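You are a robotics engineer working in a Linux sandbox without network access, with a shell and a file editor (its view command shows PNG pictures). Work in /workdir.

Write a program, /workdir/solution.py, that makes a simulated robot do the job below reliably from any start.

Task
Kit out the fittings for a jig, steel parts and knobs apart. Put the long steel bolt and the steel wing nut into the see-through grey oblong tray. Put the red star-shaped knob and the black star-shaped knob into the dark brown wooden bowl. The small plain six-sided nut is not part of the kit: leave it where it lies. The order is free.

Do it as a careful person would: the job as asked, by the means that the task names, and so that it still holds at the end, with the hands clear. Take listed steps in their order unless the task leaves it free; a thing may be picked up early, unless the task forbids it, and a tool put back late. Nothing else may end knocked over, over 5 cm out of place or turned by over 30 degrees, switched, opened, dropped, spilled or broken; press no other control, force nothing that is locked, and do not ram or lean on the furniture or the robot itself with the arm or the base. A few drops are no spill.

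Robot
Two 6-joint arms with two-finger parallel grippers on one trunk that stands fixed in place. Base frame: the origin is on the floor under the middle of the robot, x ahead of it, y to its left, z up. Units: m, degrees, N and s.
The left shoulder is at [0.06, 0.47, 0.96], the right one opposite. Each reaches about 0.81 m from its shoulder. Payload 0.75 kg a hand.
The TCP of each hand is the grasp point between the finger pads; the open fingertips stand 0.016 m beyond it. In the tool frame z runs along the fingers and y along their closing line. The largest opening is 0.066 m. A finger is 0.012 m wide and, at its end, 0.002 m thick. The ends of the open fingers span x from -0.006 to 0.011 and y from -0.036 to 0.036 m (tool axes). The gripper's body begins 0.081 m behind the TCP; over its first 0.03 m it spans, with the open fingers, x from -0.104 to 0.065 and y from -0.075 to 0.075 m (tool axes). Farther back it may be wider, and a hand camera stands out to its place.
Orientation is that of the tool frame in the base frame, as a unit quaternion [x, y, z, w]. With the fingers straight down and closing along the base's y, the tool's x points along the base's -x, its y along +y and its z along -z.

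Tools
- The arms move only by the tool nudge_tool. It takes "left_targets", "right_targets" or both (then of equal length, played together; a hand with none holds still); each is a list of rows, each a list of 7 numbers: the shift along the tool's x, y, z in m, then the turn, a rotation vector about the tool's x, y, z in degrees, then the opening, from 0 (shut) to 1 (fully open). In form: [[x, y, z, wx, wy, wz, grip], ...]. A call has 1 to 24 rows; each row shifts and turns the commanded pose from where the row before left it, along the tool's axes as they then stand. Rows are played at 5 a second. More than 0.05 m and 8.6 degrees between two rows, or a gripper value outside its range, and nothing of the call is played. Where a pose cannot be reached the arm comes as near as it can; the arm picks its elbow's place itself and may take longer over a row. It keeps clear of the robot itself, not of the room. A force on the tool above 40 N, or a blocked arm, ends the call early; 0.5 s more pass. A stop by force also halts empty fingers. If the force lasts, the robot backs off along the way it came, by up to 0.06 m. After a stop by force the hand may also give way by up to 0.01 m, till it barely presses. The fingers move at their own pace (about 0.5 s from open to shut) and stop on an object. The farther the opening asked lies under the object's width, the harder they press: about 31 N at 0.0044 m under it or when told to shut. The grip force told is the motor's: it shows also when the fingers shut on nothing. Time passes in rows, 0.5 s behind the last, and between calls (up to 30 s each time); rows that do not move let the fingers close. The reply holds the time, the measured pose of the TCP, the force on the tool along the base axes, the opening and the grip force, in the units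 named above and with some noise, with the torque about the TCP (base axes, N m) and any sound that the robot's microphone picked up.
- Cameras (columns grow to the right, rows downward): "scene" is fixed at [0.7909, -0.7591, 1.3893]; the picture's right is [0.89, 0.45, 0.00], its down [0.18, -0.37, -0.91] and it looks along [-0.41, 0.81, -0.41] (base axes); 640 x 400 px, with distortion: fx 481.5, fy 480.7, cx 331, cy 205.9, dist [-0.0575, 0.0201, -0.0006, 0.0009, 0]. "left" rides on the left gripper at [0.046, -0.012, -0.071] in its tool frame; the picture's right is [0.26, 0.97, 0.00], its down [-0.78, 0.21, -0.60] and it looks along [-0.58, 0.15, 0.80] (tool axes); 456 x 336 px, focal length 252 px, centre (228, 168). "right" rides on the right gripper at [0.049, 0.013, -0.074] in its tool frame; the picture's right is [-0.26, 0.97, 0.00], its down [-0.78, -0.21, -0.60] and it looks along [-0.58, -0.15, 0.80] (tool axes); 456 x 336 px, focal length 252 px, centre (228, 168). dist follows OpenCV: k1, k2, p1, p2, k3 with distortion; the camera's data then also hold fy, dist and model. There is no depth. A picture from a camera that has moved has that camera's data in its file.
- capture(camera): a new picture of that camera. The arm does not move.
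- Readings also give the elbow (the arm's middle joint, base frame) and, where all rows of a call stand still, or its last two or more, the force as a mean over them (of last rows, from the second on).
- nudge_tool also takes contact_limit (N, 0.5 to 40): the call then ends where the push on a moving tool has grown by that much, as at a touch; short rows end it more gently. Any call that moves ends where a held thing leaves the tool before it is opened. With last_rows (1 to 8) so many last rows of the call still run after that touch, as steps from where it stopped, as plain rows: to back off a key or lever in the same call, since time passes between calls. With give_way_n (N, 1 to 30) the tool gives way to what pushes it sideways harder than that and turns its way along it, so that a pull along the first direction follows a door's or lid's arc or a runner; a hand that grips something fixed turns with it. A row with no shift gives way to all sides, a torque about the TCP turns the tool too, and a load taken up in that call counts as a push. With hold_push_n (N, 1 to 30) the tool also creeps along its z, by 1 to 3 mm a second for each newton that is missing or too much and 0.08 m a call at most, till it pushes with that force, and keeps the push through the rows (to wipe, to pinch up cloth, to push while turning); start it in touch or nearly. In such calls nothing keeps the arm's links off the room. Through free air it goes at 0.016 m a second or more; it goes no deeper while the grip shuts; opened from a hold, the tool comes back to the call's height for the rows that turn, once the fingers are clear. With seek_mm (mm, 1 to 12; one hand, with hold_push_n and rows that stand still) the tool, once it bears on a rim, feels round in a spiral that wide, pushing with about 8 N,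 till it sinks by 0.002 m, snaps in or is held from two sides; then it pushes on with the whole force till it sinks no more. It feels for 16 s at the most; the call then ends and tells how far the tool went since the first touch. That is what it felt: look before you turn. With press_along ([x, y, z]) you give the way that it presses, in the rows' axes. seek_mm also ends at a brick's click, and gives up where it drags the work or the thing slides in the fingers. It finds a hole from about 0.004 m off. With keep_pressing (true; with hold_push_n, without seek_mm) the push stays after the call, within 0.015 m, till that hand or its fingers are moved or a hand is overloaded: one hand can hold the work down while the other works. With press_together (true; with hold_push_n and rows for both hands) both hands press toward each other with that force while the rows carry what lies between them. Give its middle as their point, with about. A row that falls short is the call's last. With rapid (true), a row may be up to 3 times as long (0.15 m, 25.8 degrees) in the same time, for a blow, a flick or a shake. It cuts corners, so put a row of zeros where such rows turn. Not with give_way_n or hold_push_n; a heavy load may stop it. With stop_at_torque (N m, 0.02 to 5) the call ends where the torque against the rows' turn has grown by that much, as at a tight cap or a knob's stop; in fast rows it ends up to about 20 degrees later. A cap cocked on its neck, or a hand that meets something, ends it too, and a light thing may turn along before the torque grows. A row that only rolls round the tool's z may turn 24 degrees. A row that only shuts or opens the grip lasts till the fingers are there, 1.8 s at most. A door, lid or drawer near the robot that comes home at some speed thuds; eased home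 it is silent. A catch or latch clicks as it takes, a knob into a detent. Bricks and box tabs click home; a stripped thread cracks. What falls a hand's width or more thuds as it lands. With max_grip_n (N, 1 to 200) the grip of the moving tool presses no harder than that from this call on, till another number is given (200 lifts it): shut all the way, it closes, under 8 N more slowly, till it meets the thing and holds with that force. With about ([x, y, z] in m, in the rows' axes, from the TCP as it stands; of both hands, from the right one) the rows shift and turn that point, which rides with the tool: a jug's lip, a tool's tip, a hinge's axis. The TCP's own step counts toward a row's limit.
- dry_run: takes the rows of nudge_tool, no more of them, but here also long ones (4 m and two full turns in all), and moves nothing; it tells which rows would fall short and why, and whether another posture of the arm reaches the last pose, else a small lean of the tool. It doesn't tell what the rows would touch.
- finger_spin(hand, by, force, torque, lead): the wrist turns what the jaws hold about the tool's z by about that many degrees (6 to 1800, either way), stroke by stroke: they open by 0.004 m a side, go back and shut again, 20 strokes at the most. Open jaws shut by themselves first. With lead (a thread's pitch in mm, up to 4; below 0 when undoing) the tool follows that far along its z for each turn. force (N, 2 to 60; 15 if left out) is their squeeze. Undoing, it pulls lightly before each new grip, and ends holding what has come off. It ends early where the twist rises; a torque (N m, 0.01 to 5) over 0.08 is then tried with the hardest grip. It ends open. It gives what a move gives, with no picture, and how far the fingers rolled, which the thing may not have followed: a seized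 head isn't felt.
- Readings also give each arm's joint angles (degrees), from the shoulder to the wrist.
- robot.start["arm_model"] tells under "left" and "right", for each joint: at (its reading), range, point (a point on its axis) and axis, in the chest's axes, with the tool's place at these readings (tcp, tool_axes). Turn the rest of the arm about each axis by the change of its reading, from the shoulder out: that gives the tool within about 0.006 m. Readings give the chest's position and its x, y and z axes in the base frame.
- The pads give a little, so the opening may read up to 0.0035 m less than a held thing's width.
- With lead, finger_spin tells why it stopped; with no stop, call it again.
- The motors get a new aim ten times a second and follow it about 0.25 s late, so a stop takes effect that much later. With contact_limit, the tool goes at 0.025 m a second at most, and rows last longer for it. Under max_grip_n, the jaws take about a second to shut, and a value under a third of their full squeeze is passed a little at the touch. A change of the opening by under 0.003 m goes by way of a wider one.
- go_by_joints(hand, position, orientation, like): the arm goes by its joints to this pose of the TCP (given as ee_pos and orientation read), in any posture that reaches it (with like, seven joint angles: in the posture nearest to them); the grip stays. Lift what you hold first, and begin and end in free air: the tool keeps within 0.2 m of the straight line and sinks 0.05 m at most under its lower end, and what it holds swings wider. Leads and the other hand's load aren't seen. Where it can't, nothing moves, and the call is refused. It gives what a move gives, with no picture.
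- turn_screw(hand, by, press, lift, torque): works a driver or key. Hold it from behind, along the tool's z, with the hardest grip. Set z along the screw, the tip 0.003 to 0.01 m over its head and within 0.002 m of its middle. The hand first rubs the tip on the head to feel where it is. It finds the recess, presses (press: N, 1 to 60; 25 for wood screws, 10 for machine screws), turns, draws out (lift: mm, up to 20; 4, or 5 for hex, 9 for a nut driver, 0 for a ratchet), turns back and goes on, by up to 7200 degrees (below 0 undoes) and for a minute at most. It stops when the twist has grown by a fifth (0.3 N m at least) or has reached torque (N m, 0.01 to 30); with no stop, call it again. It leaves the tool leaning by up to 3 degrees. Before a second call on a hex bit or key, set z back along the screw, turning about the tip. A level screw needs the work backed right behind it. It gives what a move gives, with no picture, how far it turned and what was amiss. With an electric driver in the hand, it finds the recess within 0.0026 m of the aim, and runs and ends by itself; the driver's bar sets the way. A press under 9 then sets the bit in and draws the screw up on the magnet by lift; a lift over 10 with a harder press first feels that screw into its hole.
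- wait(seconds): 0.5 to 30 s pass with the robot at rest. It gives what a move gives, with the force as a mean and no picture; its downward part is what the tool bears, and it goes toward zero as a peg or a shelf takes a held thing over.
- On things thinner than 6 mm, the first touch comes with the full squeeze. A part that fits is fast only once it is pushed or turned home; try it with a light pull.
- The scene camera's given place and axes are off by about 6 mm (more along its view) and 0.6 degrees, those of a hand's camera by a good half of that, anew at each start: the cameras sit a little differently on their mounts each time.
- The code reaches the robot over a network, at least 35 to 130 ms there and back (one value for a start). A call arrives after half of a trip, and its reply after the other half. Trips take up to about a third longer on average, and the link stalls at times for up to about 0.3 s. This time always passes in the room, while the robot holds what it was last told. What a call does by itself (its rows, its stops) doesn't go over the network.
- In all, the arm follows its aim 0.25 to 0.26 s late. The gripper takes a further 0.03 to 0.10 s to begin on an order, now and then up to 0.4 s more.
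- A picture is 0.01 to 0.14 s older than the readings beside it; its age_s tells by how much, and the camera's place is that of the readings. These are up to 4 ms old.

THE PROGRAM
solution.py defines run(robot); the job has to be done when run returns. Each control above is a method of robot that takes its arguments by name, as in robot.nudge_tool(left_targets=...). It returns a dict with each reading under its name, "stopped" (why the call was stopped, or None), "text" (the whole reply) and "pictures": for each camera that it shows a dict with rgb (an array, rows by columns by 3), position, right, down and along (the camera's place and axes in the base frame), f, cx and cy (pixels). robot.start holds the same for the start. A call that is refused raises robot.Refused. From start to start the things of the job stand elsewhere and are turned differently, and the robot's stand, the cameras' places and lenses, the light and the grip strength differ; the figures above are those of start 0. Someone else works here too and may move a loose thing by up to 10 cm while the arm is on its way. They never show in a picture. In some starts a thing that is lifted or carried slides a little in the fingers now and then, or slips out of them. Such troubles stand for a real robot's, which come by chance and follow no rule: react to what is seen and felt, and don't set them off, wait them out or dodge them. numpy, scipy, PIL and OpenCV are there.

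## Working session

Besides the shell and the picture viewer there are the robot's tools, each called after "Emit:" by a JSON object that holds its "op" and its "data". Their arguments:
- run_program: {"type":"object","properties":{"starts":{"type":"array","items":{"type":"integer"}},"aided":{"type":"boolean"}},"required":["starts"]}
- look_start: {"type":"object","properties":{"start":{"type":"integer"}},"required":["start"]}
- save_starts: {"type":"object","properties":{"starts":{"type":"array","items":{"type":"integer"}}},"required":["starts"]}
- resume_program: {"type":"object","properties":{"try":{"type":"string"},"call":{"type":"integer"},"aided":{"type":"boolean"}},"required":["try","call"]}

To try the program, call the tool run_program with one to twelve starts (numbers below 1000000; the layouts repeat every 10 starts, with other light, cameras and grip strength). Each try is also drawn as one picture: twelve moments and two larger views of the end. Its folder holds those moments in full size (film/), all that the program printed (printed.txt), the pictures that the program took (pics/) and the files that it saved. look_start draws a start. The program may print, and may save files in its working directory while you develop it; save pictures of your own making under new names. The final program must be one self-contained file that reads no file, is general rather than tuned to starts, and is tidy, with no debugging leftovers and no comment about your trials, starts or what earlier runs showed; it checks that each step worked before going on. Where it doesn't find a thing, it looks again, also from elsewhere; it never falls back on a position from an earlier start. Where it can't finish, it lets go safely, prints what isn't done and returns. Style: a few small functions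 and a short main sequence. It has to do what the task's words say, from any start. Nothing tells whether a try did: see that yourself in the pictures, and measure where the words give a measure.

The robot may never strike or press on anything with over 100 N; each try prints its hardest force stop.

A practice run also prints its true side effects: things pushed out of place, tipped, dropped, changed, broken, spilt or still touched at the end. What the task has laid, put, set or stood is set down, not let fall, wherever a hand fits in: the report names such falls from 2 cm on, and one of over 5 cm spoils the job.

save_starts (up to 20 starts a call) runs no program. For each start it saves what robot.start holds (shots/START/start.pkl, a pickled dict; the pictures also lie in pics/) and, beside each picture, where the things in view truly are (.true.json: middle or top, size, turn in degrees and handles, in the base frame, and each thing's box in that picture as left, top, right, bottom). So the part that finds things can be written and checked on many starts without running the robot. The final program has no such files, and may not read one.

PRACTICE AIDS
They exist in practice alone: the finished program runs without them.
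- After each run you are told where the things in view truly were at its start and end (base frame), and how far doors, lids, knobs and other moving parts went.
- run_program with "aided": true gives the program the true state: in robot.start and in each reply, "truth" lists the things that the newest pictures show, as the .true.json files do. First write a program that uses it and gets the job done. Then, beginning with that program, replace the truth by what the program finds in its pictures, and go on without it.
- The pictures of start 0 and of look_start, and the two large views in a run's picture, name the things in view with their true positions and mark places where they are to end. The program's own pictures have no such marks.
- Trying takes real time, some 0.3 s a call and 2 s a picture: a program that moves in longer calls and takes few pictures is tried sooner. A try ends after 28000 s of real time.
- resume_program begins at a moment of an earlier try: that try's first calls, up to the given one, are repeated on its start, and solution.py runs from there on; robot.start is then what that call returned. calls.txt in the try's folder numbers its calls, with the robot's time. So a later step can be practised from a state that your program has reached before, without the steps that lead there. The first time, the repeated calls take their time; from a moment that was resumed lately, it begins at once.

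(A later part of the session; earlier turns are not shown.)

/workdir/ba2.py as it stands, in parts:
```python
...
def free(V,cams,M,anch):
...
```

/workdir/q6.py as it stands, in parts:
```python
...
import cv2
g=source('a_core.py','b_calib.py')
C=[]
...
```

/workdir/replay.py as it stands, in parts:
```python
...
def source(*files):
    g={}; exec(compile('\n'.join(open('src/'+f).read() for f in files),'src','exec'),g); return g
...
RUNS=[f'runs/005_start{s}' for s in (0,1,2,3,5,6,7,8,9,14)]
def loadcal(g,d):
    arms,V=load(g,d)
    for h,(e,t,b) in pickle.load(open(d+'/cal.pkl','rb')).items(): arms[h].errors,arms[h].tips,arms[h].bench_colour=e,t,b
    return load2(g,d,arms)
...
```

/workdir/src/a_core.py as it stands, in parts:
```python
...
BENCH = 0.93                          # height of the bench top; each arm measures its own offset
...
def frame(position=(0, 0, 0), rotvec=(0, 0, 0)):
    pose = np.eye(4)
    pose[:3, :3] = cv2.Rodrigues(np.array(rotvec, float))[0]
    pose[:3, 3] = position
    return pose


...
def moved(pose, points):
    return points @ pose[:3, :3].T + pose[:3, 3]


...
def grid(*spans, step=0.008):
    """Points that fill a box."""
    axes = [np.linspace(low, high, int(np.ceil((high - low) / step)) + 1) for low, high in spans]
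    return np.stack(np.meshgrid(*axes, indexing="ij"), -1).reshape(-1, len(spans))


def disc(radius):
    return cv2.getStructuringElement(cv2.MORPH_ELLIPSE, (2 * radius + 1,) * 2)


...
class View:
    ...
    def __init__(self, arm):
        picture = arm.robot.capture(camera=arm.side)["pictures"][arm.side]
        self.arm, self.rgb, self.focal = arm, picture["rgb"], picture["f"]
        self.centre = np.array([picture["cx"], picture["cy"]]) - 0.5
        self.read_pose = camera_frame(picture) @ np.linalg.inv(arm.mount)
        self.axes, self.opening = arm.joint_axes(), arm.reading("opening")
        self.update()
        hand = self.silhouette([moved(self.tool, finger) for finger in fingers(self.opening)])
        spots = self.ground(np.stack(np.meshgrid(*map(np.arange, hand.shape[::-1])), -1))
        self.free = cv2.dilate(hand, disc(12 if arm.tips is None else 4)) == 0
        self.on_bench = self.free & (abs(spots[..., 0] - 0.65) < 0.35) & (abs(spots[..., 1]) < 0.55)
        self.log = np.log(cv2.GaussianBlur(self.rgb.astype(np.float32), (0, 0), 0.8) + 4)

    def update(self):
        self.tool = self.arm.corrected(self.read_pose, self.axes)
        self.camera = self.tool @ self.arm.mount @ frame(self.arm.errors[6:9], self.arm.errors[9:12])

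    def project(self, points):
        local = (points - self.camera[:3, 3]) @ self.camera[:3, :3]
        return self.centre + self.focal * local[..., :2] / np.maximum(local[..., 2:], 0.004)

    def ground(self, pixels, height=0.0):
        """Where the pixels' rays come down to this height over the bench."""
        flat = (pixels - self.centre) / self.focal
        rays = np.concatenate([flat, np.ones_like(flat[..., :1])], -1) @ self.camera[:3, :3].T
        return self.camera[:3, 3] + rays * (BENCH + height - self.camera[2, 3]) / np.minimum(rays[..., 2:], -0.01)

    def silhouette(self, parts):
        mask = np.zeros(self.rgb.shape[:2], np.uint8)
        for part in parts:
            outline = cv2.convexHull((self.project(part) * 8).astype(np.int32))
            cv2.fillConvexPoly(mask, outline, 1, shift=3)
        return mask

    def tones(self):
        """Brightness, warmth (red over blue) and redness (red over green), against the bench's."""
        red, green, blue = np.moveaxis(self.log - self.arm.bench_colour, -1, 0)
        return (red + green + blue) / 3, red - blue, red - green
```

View /workdir/v/a.png

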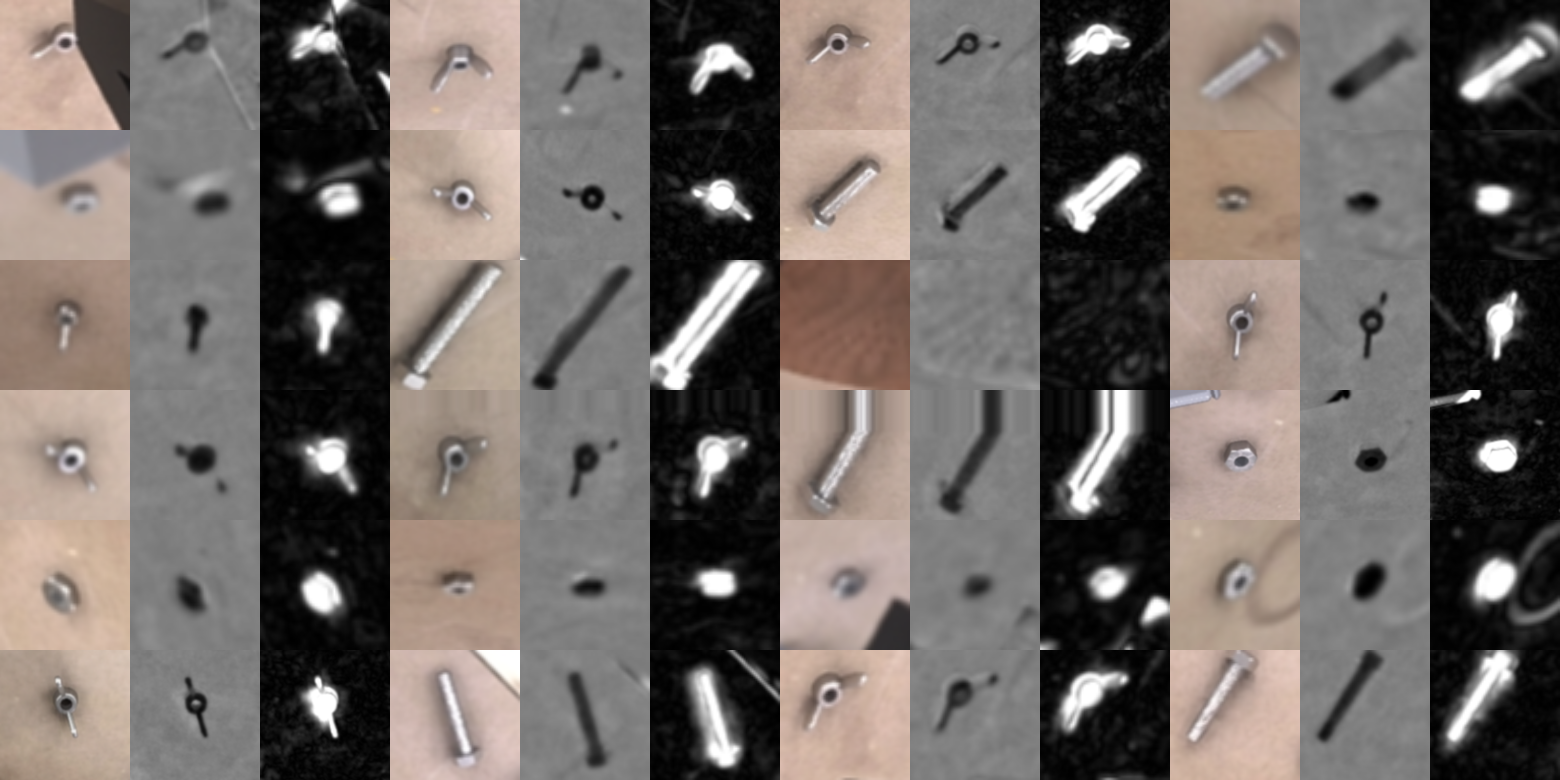

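```bash
cd /workdir; cat > src/c_see.py <<'E'

# ---------------------------------------------------------------- shapes

def rings(*levels):
    """A body of revolution from (radius, height) pairs, in mm."""
    points = []
    for radius, height in levels:
        angles = np.linspace(0, 2 * np.pi, max(12, int(radius * 0.8)), endpoint=False)
        points.append(np.c_[radius * np.cos(angles), radius * np.sin(angles), np.full_like(angles, height)])
    return np.vstack(points) / 1000


class Shape:
    """A thing in one way of lying, as convex parts. It is gripped at `grip`, closing along its y."""

    def __init__(self, parts, grip=(0, 0, 0), width=0, period=360, unseen=(), tipped=(0, 0, 0)):
        pose = frame(rotvec=np.radians(tipped))
        pose[2, 3] = -moved(pose, np.vstack([*parts, *unseen]))[:, 2].min()
        pose[:2, 3] = -moved(pose, np.array(grip) / 1000)[:2]
        self.parts = [moved(pose, part) for part in parts]
        self.points = moved(pose, np.vstack([*parts, *unseen]))
        self.grip, self.width, self.period = moved(pose, np.array(grip) / 1000), width / 1000, period
        self.middle = np.vstack(self.parts).mean(0)
        self.radius = np.linalg.norm(self.points[:, :2], axis=1).max()


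BOLT = [rings((9.2, -23), (9.2, -15.5)), rings(*[(5, z) for z in np.linspace(-15.5, 35, 7)])]
WING = np.array([[x, y, z] for x, z in [(4, 2), (4, 10), (13, 18), (17, 19), (19, 15), (14, 7)]
                 for y in (-1.2, 1.2)]) / 1000
WING_NUT = [rings((7.5, 0), (6, 10)), WING, WING * [-1, 1, 1]]
STAR, STUD = [rings((19, 0), (20, 4), (20, 10), (18, 14), (10, 14))], [rings((4, 20), (4, 30), (4, 40)), rings((23, 2), (23, 12))]
KNOB = [Shape(STAR, (0, 0, 27), 8, period=0, unseen=STUD),
        Shape(STAR, (0, 0, 7), 43, unseen=STUD, tipped=(0, 120, 0))]
TRAY = np.array([[*point, z] for point in grid((-0.09, 0.09), (-0.05, 0.05), step=0.007)
                 for z in ([0, 0.002] if abs(point[0]) < 0.089 and abs(point[1]) < 0.049 else [0, 0.035])])
BOWL = rings((33, 0), (50, 12), (63, 28), (70, 42), (73, 55), (68, 55), (63, 40), (56, 28), (48, 20), (40, 14),
             (32, 11), (24, 9), (16, 8), (8, 8), (1, 8))

# For each thing: what it looks like, and its ways of lying.
KINDS = {
    "tray": ("grey", [Shape([TRAY], period=180)]),
    "bowl": ("brown", [Shape([BOWL], period=0)]),
    "red knob": ("red", KNOB),
    "black knob": ("black", KNOB),
    "bolt": ("steel", [Shape(BOLT, width=10, tipped=(0, 93, 0))]),
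    "wing nut": ("steel", [Shape(WING_NUT, (0, 0, 6), 13, period=180),
                           Shape(WING_NUT, (0, 0, 6), 13, tipped=(105, 0, 0))]),
    "nut": ("steel", [Shape([rings((9, 0), (9, 8))], period=0)]),
}


class Thing:
    """A thing at a place (x, y and turn), with how well the views bear that out."""

    def __init__(self, name, shape, place):
        self.name, self.shape, self.place = name, shape, np.array(place, float)
        self.pose = frame((*self.place[:2], BENCH), (0, 0, self.place[2]))
        self.gain = self.score = 0.0


# ---------------------------------------------------------------- recognition

def ramp(value, low, high):
    return np.clip((value - low) / (high - low), 0, 1)


def local_median(image, scale, size):
    coded = np.clip(128 + image * scale, 0, 255).astype(np.uint8)
    return (cv2.medianBlur(coded, int(np.clip(size, 15, 121)) | 1) - 127.5) / scale


def evidence(view, look):
    """For each pixel, how much it has this look (0 to 1), and whether it can tell."""
    if look not in view.evidence:
        light, warmth, redness = view.tones()
        brown = ramp(warmth, 0.08, 0.2) * ramp(redness, 0.6, 0.4) * ramp(light, -0.1, -0.3)
        telling = view.on_bench.copy()
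        if look == "brown":
            amount = brown
        elif look == "red":
            amount = ramp(redness, 0.3, 0.6)
        elif look == "black":
            amount = ramp(light, -0.5, -0.85) * ramp(warmth, 0.05, -0.05)
        elif look == "grey":
            amount = ramp(warmth, -0.07, -0.18) * ramp(light, -0.9, -0.6)
            telling &= cv2.dilate(brown, disc(2)) < 0.5
        else:
            size = view.focal * 0.035 / (view.camera[2, 3] - BENCH + 0.03)
            ground_light, ground_warmth = local_median(light, 100, size), local_median(warmth, 250, size)
            amount = ramp(np.hypot((light - ground_light) / 0.5, np.minimum(warmth - ground_warmth, 0) / 0.14), 0, 1)
            telling &= (ground_light > -0.85) & (ground_warmth < 0.16)
        view.evidence[look] = (amount * telling).astype(np.float32), telling.astype(np.float32)
    return view.evidence[look]


def gain(thing, views):
    """The area of the thing's outline that has its look, less the area that has not."""
    total = 0.0
    for view in views:
        amount, telling = evidence(view, KINDS[thing.name][0])
        outlines = [cv2.convexHull((view.project(moved(thing.pose, part)) * 8).astype(np.int32))
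                    for part in thing.shape.parts]
        corners = np.vstack(outlines)[:, 0] // 8
        (left, top), (right, bottom) = np.maximum(corners.min(0), 0), np.maximum(corners.max(0) + 2, 0)
        votes = 2 * amount[top:bottom, left:right] - telling[top:bottom, left:right]
        if votes.size:
            mask = np.zeros(votes.shape, np.uint8)
            for outline in outlines:
                cv2.fillConvexPoly(mask, outline - np.int32([left * 8, top * 8]), 1, shift=3)
            total += votes[mask > 0].sum() * view.pixel_size(thing.pose[:3, 3]) ** 2
    return total


def contrast(thing, view):
    """How far the thing's outline stands out from its surround, and the share of it that is in view."""
    amount, telling = evidence(view, KINDS[thing.name][0])
    parts, pixel = [moved(thing.pose, part) for part in thing.shape.parts], view.pixel_size(thing.pose[:3, 3])
    inside = view.silhouette(parts)
    away = cv2.distanceTransform(1 - inside, cv2.DIST_L2, 3) * pixel
    inside, around = inside * telling, ((away > 0.003 + pixel) & (away < 0.010 + pixel)) * telling
    whole = cv2.contourArea(cv2.convexHull(view.project(np.vstack(parts)).astype(np.float32)))
    share = cv2.fillConvexPoly(np.zeros_like(telling), cv2.convexHull(view.project(np.vstack(parts)).astype(np.int32)), 1)
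    return ((amount * inside).sum() / (inside.sum() + 1) - (amount * around).sum() / (around.sum() + 1),
            min(1.0, (share * telling).sum() / (whole + 1)))


def settle(thing, views, reach):
    """Shift and turn the thing, by steps from `reach` down, to where it fits the views best."""
    thing = Thing(thing.name, thing.shape, thing.place)
    thing.gain = gain(thing, views)
    ways = np.diag([1, 1, 1 / thing.shape.radius])[:3 if thing.shape.period else 2]
    for _ in range(60):
        before = thing
        for way in np.vstack([ways, -ways]):
            trial = Thing(thing.name, thing.shape, thing.place + way * reach)
            trial.gain = gain(trial, views)
            thing = trial if trial.gain > thing.gain else thing
        reach /= 2 if thing is before else 1
        if reach < 0.0004:
            break
    contrasts, shares = np.array([contrast(thing, view) for view in views]).T
    thing.score, thing.seen = contrasts @ shares / (shares.sum() + 1e-6), shares.sum()
    return thing


def blobs(look, views, shape):
    """Places on the bench where something has this look, the largest first, each with its views."""
    found = []
    for view in views:
        amount, _ = evidence(view, look)
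        solid = cv2.morphologyEx((amount > 0.5).astype(np.uint8), cv2.MORPH_CLOSE, disc(1))
        _, _, stats, middles = cv2.connectedComponentsWithStats(solid)
        for area, spot in zip(stats[1:, 4], view.ground(middles[1:], shape.middle[2])):
            area = area * view.pixel_size(spot) ** 2
            if area > 0.5 * shape.radius ** 2 and np.linalg.norm(spot - view.camera[:3, 3]) < 0.5:
                found.append((area, spot))
    spots = []
    for _, spot in sorted(found, key=lambda blob: -blob[0]):
        if all(np.linalg.norm(spot - other) > max(0.02, 0.5 * shape.radius) for other in spots):
            spots.append(spot)
    return spots[:12]


def identify(names, spot, views):
    """Which of the named things, lying how, explains best what the nearest views show at the spot."""
    views = sorted((view for view in views if view.shows(spot)), key=lambda view: view.pixel_size(spot))[:3]
    fits = []
    for name in names:
        for rank, shape in enumerate(KINDS[name][1] if views else []):
            trials = [Thing(name, shape, (*(spot - moved(frame(rotvec=(0, 0, turn)), shape.middle))[:2], turn))
                      for turn in np.radians(np.arange(0, shape.period or 1, 20))]
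            for trial in sorted(trials, key=lambda trial: -gain(trial, views))[:3]:
                fit = settle(trial, views, shape.radius / 5)
                fits.append((fit.gain - (0.1 * abs(fit.gain) if rank else 0), fit))
    return max(fits, key=lambda fit: fit[0])[1] if fits else None


def recognise(look, views):
    """All things of this look that the views show clearly."""
    names = [name for name in KINDS if KINDS[name][0] == look]
    smallest = min((KINDS[name][1][0] for name in names), key=lambda shape: shape.radius)
    found = [identify(names, spot, views) for spot in blobs(look, views, smallest)]
    return [thing for thing in found if thing]
E
python3 - <<'E'
s=open('/workdir/src/a_core.py').read()
s=s.replace('''    def silhouette(''','''    def pixel_size(self, point):
        return np.linalg.norm(point - self.camera[:3, 3]) / self.focal

    def shows(self, point):
        column, row = np.round(self.project(point)).astype(int)
        return 0 <= row < self.free.shape[0] and 0 <= column < self.free.shape[1] and self.free[row, column]

    def silhouette(''')
s=s.replace('''        self.update()
        hand''','''        self.evidence = {}
        self.update()
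        hand''')
open('/workdir/src/a_core.py','w').write(s)
E
cat > q8.py <<'E'
from replay import *
g=source('a_core.py','b_calib.py','c_see.py')
for d in RUNS[int(sys.argv[1])::2]:
    arms,V=loadcal(g,d); T={}
    S=[v for h in arms for v in [w for w in V if w.arm.side==h][:7]]
    for v in S[::-1]:
        for t in v.truth: T[t['name']+str(round(t['centre'][0],1) if 'knob' in t['name'] else '')]=t
    print(d)
    for look in ('brown','grey','red','black','steel'):
        t0=time.time(); F=g['recognise'](look,S); out=[]
        for f in sorted(F,key=lambda f:-f.score):
            c=g['moved'](f.pose,(f.shape.points.min(0)+f.shape.points.max(0))/2)
            t=min(T.values(),key=lambda t:np.linalg.norm(c[:2]-t['centre'][:2])); e=(c[:2]-t['centre'][:2])*1000
            w='%s%d %.2f/%.1f'%(f.name[:4],g['KINDS'][f.name][1].index(f.shape),f.score,f.seen)
            if f.score>.3 or np.linalg.norm(e)<20: out.append(w+(' =%s %d,%d,%d'%(t['name'].split()[-1 if look!='steel' else 0],*e,(np.degrees(f.place[2])-t['yaw']+90)%180-90) if np.linalg.norm(e)<20 else ' @%.2f,%.2f'%tuple(c[:2])))
        print('  ',look,len(F),'%.1fs'%(time.time()-t0),' | '.join(out))
E
export OMP_NUM_THREADS=1 OPENBLAS_NUM_THREADS=1; python3 q8.py 0 > o0.txt & python3 q8.py 1 > o1.txt; wait; cat o0.txt o1.txt
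```

```text
runs/005_start0
   brown 1 0.2s bowl0 0.94/2.7 =bowl -3,6,-12
   grey 6 3.0s tray0 0.97/1.8 =tray 0,3,-89 | tray0 0.96/1.6 =tray -1,5,-87 | tray0 0.74/0.2 @0.28,-0.01 | tray0 0.73/0.5 @0.28,-0.05 | tray0 0.67/0.4 @0.28,-0.05 | tray0 0.60/0.4 @0.27,-0.14
   red 1 0.3s red 0 0.81/2.8 =knob -3,8,-63
   black 1 0.3s blac0 0.74/2.7 =knob 0,4,67
   steel 12 10.1s nut0 0.77/3.0 =nut -1,7,0 | bolt0 0.69/3.0 =bolt 0,3,0 | wing0 0.65/2.0 =wing 1,5,2 | bolt0 0.52/2.9 =star 7,2,22 | wing1 0.50/0.3 =star 3,6,-40 | nut0 0.42/3.0 @0.50,-0.18 | wing0 0.38/3.0 @0.66,-0.23 | wing0 0.38/3.0 @0.52,-0.09 | wing0 0.37/3.0 @0.52,-0.09 | bolt0 0.36/1.0 @0.69,-0.13
runs/005_start2
   brown 3 0.4s bowl0 0.97/2.2 =bowl 6,-14,14 | bowl0 0.90/2.2 =bowl 6,-16,14 | bowl0 0.90/2.5 =bowl 7,-15,14
   grey 8 3.6s tray0 0.97/1.9 =tray 2,-11,89 | tray0 0.96/2.8 =tray 3,-11,89 | tray0 0.70/0.7 @0.29,0.10 | tray0 0.66/0.6 @0.28,-0.04 | tray0 0.63/0.4 @0.30,0.50 | tray0 0.63/0.6 @0.28,-0.04 | tray0 0.60/0.5 @0.28,-0.23 | tray0 0.47/0.7 @0.29,0.33
   red 1 0.3s red 0 0.82/1.8 =knob 10,-11,26
   black 2 0.4s blac0 0.64/3.0 @0.80,0.24
   steel 12 8.6s bolt0 0.78/3.0 =bolt -2,-15,-2 | wing0 0.78/3.0 =wing 1,-17,3 | wing1 0.59/0.7 @0.56,0.22 | bolt0 0.59/0.6 @0.30,0.12 | bolt0 0.52/3.0 @0.81,0.23 | nut0 0.35/3.0 @0.42,-0.17 | nut0 0.31/3.0 @0.33,-0.01
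runs/005_start5
   brown 1 0.1s bowl0 0.87/3.0 =bowl 4,-2,-81
   grey 12 6.4s tray0 0.79/2.0 =tray 1,-2,89 | tray0 0.78/2.3 =tray 1,-2,-89 | tray0 0.77/2.3 =tray 0,-4,89 | tray0 0.77/2.3 =tray 1,-3,89 | tray0 0.77/3.0 =tray 0,-2,89 | tray0 0.76/2.0 =tray 0,-2,89 | tray0 0.74/2.7 =tray 0,-2,89 | tray0 0.33/1.6 @0.41,0.09
   red 1 0.3s red 0 0.78/2.9 @0.56,0.29
   black 12 2.7s blac0 0.79/3.0 =knob 6,-4,64 | blac1 0.60/0.1 @0.29,0.13 | blac1 0.51/0.2 @0.30,0.30
   steel 12 10.0s wing1 0.65/1.7 @0.65,0.29 | bolt0 0.60/2.7 =bolt 3,-4,0 | wing0 0.48/1.1 @0.36,-0.10 | wing0 0.47/1.2 @0.36,-0.10 | wing0 0.30/2.0 @0.37,0.20
runs/005_start7
   brown 7 0.6s bowl0 0.96/2.5 =bowl -3,0,86 | bowl0 0.96/1.6 =bowl -3,0,86 | bowl0 0.32/0.7 @0.68,-0.50
   grey 5 2.1s tray0 0.96/2.1 =tray -3,0,-90 | tray0 0.69/0.6 @0.27,0.10 | tray0 0.68/0.4 @0.27,0.37 | tray0 0.49/0.4 @0.27,-0.30
   red 1 0.3s red 0 0.75/3.0 =knob -4,0,39
   black 1 0.3s blac0 0.72/3.0 =knob -3,0,25
   steel 12 11.3s wing0 0.77/3.0 =wing -4,-1,1 | nut0 0.76/2.9 =nut -3,-1,0 | bolt0 0.69/3.0 =bolt -4,-2,2 | bolt0 0.64/1.2 @0.76,-0.41 | wing0 0.63/2.9 =star -11,1,-74 | bolt0 0.36/1.6 @0.64,-0.42 | bolt0 0.34/0.5 @0.52,-0.47 | bolt0 0.34/0.9 @0.72,-0.42 | bolt0 0.32/1.8 @0.75,-0.41
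runs/005_start9
   brown 2 0.2s bowl0 0.92/1.8 =bowl 1,0,68 | bowl0 0.88/2.6 =bowl 2,0,68
   grey 9 4.1s tray0 0.96/2.3 =tray 4,0,89 | tray0 0.95/1.9 =tray 3,0,88 | tray0 0.95/1.9 =tray 3,0,-89 | tray0 0.74/0.6 @0.28,0.01 | tray0 0.73/0.5 @0.28,-0.02 | tray0 0.73/0.4 @0.28,0.03 | tray0 0.72/0.5 @0.28,-0.07 | tray0 0.72/0.5 @0.28,-0.36 | tray0 0.60/0.5 @0.28,0.36
   red 1 0.3s red 0 0.82/2.7 =knob 3,1,79
   black 1 0.3s blac0 0.81/3.0 =knob 0,1,-12
   steel 12 9.6s nut0 0.77/3.0 =nut 3,0,0 | bolt0 0.70/2.9 =bolt 1,-2,2 | wing0 0.69/3.0 =wing 2,-1,0 | wing1 0.50/1.7 =star 10,2,80 | wing0 0.44/0.3 =star 2,0,-79 | wing0 0.32/0.6 @0.49,0.02
runs/005_start1
   brown 7 0.7s bowl0 0.97/2.0 =bowl -1,0,85 | bowl0 0.89/2.9 =bowl -1,0,85 | bowl0 0.85/2.0 =bowl -1,0,85 | bowl0 0.46/0.5 @0.80,-0.54 | bowl0 0.43/0.6 @0.43,-0.55 | bowl0 0.43/0.6 @0.43,-0.55 | bowl0 0.43/0.6 @0.83,-0.54
   grey 7 3.4s tray0 0.96/2.5 =tray 0,0,89 | tray0 0.96/2.0 =tray 0,-1,89 | tray0 0.67/0.4 @0.28,0.07 | tray0 0.65/0.5 @0.28,0.36 | tray0 0.65/0.4 @0.28,-0.15 | tray0 0.46/1.4 @0.39,0.00 | tray0 0.42/1.8 @0.39,-0.00
   red 1 0.3s red 0 0.53/2.8 =knob 1,1,86
   black 1 0.3s blac0 0.77/3.0 =knob 1,-4,53
   steel 12 9.7s wing1 0.84/0.1 @0.65,-0.56 | wing0 0.79/3.0 =wing -1,-2,3 | nut0 0.78/3.0 =nut 0,-2,0 | wing1 0.56/2.1 =star 14,-4,-49 | wing0 0.37/3.0 @0.37,-0.03 | bolt0 0.35/2.0 =bolt 0,-8,5 | wing1 0.33/1.5 @0.75,-0.52 | wing0 0.31/2.0 @0.36,-0.03 | bolt0 0.30/0.0 @0.48,0.13
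runs/005_start3
   brown 2 0.2s bowl0 0.97/1.8 =bowl 2,3,21 | bowl0 0.96/2.7 =bowl 1,3,21
   grey 8 4.0s tray0 0.96/1.1 =tray 1,2,-89 | tray0 0.95/2.9 =tray 3,2,-89 | tray0 0.70/0.6 @0.28,0.00 | tray0 0.69/0.5 @0.28,0.01 | tray0 0.67/0.4 @0.28,0.03 | tray0 0.66/0.6 @0.28,0.01 | tray0 0.55/0.5 @0.28,0.36 | tray0 0.53/0.5 @0.28,-0.21
   red 1 0.3s red 0 0.51/2.6 =knob 5,4,0
   black 1 0.3s blac0 0.82/2.9 =knob 4,-1,86
   steel 12 10.4s nut0 0.80/3.0 =nut 3,1,0 | bolt0 0.72/3.0 =bolt 2,-2,1 | wing0 0.67/3.0 =wing 3,0,3 | wing0 0.66/2.2 =star -9,3,-18 | wing0 0.48/2.9 @0.48,-0.01 | wing0 0.41/3.0 @0.48,-0.10 | bolt0 0.31/3.0 @0.50,-0.00
runs/005_start6
   brown 1 0.1s bowl0 0.78/2.6 =bowl 0,3,0
   grey 3 1.8s tray0 0.86/2.7 =tray 0,3,-89 | tray0 0.56/2.9 =tray 0,2,-89 | tray0 0.45/0.4 @0.27,0.23
   red 1 0.4s red 0 0.82/2.6 =knob -3,2,40
   black 1 0.3s blac0 0.76/3.0 =knob -2,2,-14
   steel 12 9.3s nut0 0.74/3.0 =nut 1,4,0 | wing0 0.70/1.9 =wing 1,3,-2 | bolt0 0.63/2.9 =bolt 2,0,2 | wing1 0.58/2.0 =star 1,-5,26 | bolt0 0.51/0.7 @0.43,0.05 | bolt0 0.49/0.7 @0.43,0.01 | bolt0 0.35/0.1 @0.41,0.01 | wing0 0.34/0.5 @0.30,0.06
runs/005_start8
   brown 3 0.4s bowl0 0.92/2.2 =bowl -4,0,-84 | bowl0 0.92/2.2 =bowl -4,0,-84 | bowl0 0.90/1.2 =bowl -4,0,-84
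   grey 3 1.6s tray0 0.86/2.7 =tray -7,0,-89 | tray0 0.86/2.9 =tray -7,0,-89 | tray0 0.68/0.6 @0.28,0.14
   red 1 0.3s red 0 0.82/2.7 =knob -2,0,-34
   black 1 0.3s blac0 0.84/3.0 =knob -5,-1,-10
   steel 12 9.6s nut0 0.79/3.0 =nut -3,-1,0 | wing0 0.72/3.0 =wing -6,0,1 | wing0 0.71/1.4 =star -16,4,48 | bolt0 0.71/3.0 =bolt -6,0,0 | wing1 0.64/1.4 =star 7,0,87 | wing0 0.40/0.2 @0.49,0.07
runs/005_start14
   brown 1 0.2s bowl0 0.74/2.5 =bowl -3,-7,16
   grey 7 3.8s tray0 0.96/2.0 =tray -8,-8,89 | tray0 0.93/2.9 =tray -8,-7,89 | tray0 0.76/0.3 @0.27,-0.01 | tray0 0.73/0.4 @0.28,0.44 | tray0 0.71/0.3 @0.27,-0.01 | tray0 0.51/0.5 @0.28,0.36
   red 1 0.7s red 0 0.80/2.9 =knob 0,-5,-49
   black 1 0.3s blac0 0.70/3.0 =knob -3,-9,-10
   steel 12 9.3s nut0 0.81/3.0 =nut -6,-10,0 | wing0 0.75/2.6 =wing -9,-11,0 | bolt0 0.58/2.9 =bolt -10,-7,0 | wing0 0.57/2.3 =star -9,-7,18 | wing1 0.43/0.6 =star 10,-2,65 | wing0 0.42/1.6 @0.47,-0.04
```

```bash
cd /workdir; ls; ls src runs; cat src/a_core.py
```

```text
ba.py
ba2.py
ba3.py
cov.py
dev_log.py
kin.py
lst.py
m3.py
m4.py
m5.py
m6.py
m7.py
m8.py
mont.py
mont2.py
o0.txt
o1.txt
pics
q1.py
q2.py
q3.py
q4.py
q5.py
q6.py
q7.py
q8.py
replay.py
runs
shots
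solution.py
src
start0
steel.pkl
t_collect.py
v
runs:
002_start0
003_start0
003_start4
003_start7
004_start4
004_start6
005_start0
005_start1
005_start14
005_start2
005_start3
005_start5
005_start6
005_start7
005_start8
005_start9

src:
a_core.py
b_calib.py
c_see.py
import copy

import cv2
import numpy as np
from scipy.optimize import least_squares
from scipy.spatial.transform import Rotation

BENCH = 0.93                          # height of the bench top; each arm measures its own offset
OPEN = 0.066
UPPER_ARM, FOREARM, HAND = 0.3058, 0.300, 0.200
TIP_CORNERS = np.array([[0.0095, -0.033, 0.016], [0.0095, 0.033, 0.016]])

# Looks over the right half of the bench (mirrored for the left): x, y, z, heading, tilt, roll.
SURVEY = [(0.30, -0.35, 1.15, 60, -10, 0), (0.35, -0.15, 1.15, 30, 0, 0),
          (0.45, -0.20, 1.15, 60, 20, -60), (0.54, -0.22, 1.14, 40, 30, 30),
          (0.55, -0.35, 1.15, 25, 20, 0), (0.55, -0.35, 1.15, 0, 20, -60),
          (0.40, -0.40, 1.15, 0, -10, 0)]


# ---------------------------------------------------------------- geometry

def frame(position=(0, 0, 0), rotvec=(0, 0, 0)):
    pose = np.eye(4)
    pose[:3, :3] = cv2.Rodrigues(np.array(rotvec, float))[0]
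    pose[:3, 3] = position
    return pose


def hand_pose(position, heading, tilt, roll=0):
    """Fingers down, tilted toward the heading, then rolled about their own axis."""
    pose = frame(position)
    pose[:3, :3] = Rotation.from_euler("ZYZ", [heading, 180 - tilt, roll], degrees=True).as_matrix()
    return pose


def moved(pose, points):
    return points @ pose[:3, :3].T + pose[:3, 3]


def hinge(axis, point, angle):
    pose = frame(rotvec=axis * angle)
    pose[:3, 3] = point - pose[:3, :3] @ point
    return pose


def turn_between(start, goal):
    return Rotation.from_matrix(start[:3, :3].T @ goal[:3, :3]).as_rotvec()


def grid(*spans, step=0.008):
    """Points that fill a box."""
    axes = [np.linspace(low, high, int(np.ceil((high - low) / step)) + 1) for low, high in spans]
    return np.stack(np.meshgrid(*axes, indexing="ij"), -1).reshape(-1, len(spans))


def disc(radius):
    return cv2.getStructuringElement(cv2.MORPH_ELLIPSE, (2 * radius + 1,) * 2)


def fingers(opening):
    """The two fingers as point clouds in the tool frame."""
    slices = [(0.016, 0.006, 0.002)] + [(0.016 - d, 0.006 + 0.34 * d, 0.002 + 0.42 * d)
                                        for d in (0.006, 0.012, 0.02, 0.03, 0.04, 0.05, 0.062)]
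    finger = np.vstack([grid((0.003 - wide, 0.003 + wide), (opening / 2, opening / 2 + thick), (z, z))
                        for z, wide, thick in slices + [(-0.066, 0.027, 0.034)]])
    return finger * [1, -1, 1], finger


# ---------------------------------------------------------------- the arms

class Arm:
    """One arm, with the errors of its readings as measured from its own pictures."""

    # Joint offsets, camera shift, camera turn, base shift: how large each is expected to be.
    SPREAD = np.r_[np.radians([1, 1, 1, 3, 3, 3]), [0.004] * 3, np.radians([0.4] * 3), 0.006, 0.006, 0.01]

    def __init__(self, robot, side):
        self.robot, self.side, self.reply = robot, side, robot.start
        self.model = robot.start["arm_model"][side]
        self.chest = np.array(robot.start["chest position"])
        self.shoulder = self.chest + self.model["point"][1]
        self.errors = np.zeros(len(self.SPREAD))
        self.mount = np.linalg.inv(self.read_pose()) @ camera_frame(robot.start["pictures"][side])
        self.grip, self.tips, self.bench_colour = 1.0, None, None

    def reading(self, name):
        return self.reply[f"{self.side}_{name}"]

    def read_pose(self):
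        return frame(self.reading("ee_pos"), Rotation.from_quat(self.reading("orientation")).as_rotvec())

    def joint_axes(self):
        chain, axes = frame(self.chest), []
        for axis, point, at, angle in zip(np.array(self.model["axis"]), np.array(self.model["point"]),
                                          self.model["at"], self.reading("joint angles")):
            if axis.any():
                axes.append((chain[:3, :3] @ axis, moved(chain, point)))
                chain = chain @ hinge(axis, point, np.radians(angle - at))
        return axes

    def corrected(self, read_pose, axes):
        chain = frame(self.errors[12:])
        for (axis, point), offset in zip(axes, self.errors):
            chain = chain @ hinge(axis, point, offset)
        return chain @ read_pose

    def pose(self):
        return self.corrected(self.read_pose(), self.joint_axes())

    def step(self, goal, **limits):
        """One straight move by what is missing to the goal; returns why it stopped early, if it did."""
        start = self.pose()
        shift = self.read_pose()[:3, :3].T @ (goal - start)[:3, 3]
        turn = self.read_pose()[:3, :3].T @ start[:3, :3] @ turn_between(start, goal)
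        count = int(max(np.linalg.norm(shift) / 0.03, np.linalg.norm(turn) / np.radians(8))) + 1
        rows = [[*(frame(rotvec=-turn * k / count)[:3, :3] @ shift / count).tolist(),
                 *np.degrees(turn / count).tolist(), self.grip] for k in range(count)]
        for first in range(0, count, 24):
            self.reply = self.robot.nudge_tool(**{f"{self.side}_targets": rows[first:first + 24]}, **limits)
            if self.reply["stopped"]:
                break
        return self.reply["stopped"]


# ---------------------------------------------------------------- pictures

def camera_frame(picture):
    pose = frame(picture["position"])
    pose[:3, :3] = np.column_stack([picture["right"], picture["down"], picture["along"]])
    return pose


class View:
    """A picture from a hand's camera, and the way between its pixels and the room."""

    def __init__(self, arm):
        picture = arm.robot.capture(camera=arm.side)["pictures"][arm.side]
        self.arm, self.rgb, self.focal = arm, picture["rgb"], picture["f"]
        self.centre = np.array([picture["cx"], picture["cy"]]) - 0.5
        self.read_pose = camera_frame(picture) @ np.linalg.inv(arm.mount)
        self.axes, self.opening = arm.joint_axes(), arm.reading("opening")
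        self.evidence = {}
        self.update()
        hand = self.silhouette([moved(self.tool, finger) for finger in fingers(self.opening)])
        spots = self.ground(np.stack(np.meshgrid(*map(np.arange, hand.shape[::-1])), -1))
        self.free = cv2.dilate(hand, disc(12 if arm.tips is None else 4)) == 0
        self.on_bench = self.free & (abs(spots[..., 0] - 0.65) < 0.35) & (abs(spots[..., 1]) < 0.55)
        self.log = np.log(cv2.GaussianBlur(self.rgb.astype(np.float32), (0, 0), 0.8) + 4)

    def update(self):
        self.tool = self.arm.corrected(self.read_pose, self.axes)
        self.camera = self.tool @ self.arm.mount @ frame(self.arm.errors[6:9], self.arm.errors[9:12])

    def project(self, points):
        local = (points - self.camera[:3, 3]) @ self.camera[:3, :3]
        return self.centre + self.focal * local[..., :2] / np.maximum(local[..., 2:], 0.004)

    def ground(self, pixels, height=0.0):
        """Where the pixels' rays come down to this height over the bench."""
        flat = (pixels - self.centre) / self.focal
        rays = np.concatenate([flat, np.ones_like(flat[..., :1])], -1) @ self.camera[:3, :3].T
        return self.camera[:3, 3] + rays * (BENCH + height - self.camera[2, 3]) / np.minimum(rays[..., 2:], -0.01)

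    def pixel_size(self, point):
        return np.linalg.norm(point - self.camera[:3, 3]) / self.focal

    def shows(self, point):
        column, row = np.round(self.project(point)).astype(int)
        return 0 <= row < self.free.shape[0] and 0 <= column < self.free.shape[1] and self.free[row, column]

    def silhouette(self, parts):
        mask = np.zeros(self.rgb.shape[:2], np.uint8)
        for part in parts:
            outline = cv2.convexHull((self.project(part) * 8).astype(np.int32))
            cv2.fillConvexPoly(mask, outline, 1, shift=3)
        return mask

    def tones(self):
        """Brightness, warmth (red over blue) and redness (red over green), against the bench's."""
        red, green, blue = np.moveaxis(self.log - self.arm.bench_colour, -1, 0)
        return (red + green + blue) / 3, red - blue, red - green
```

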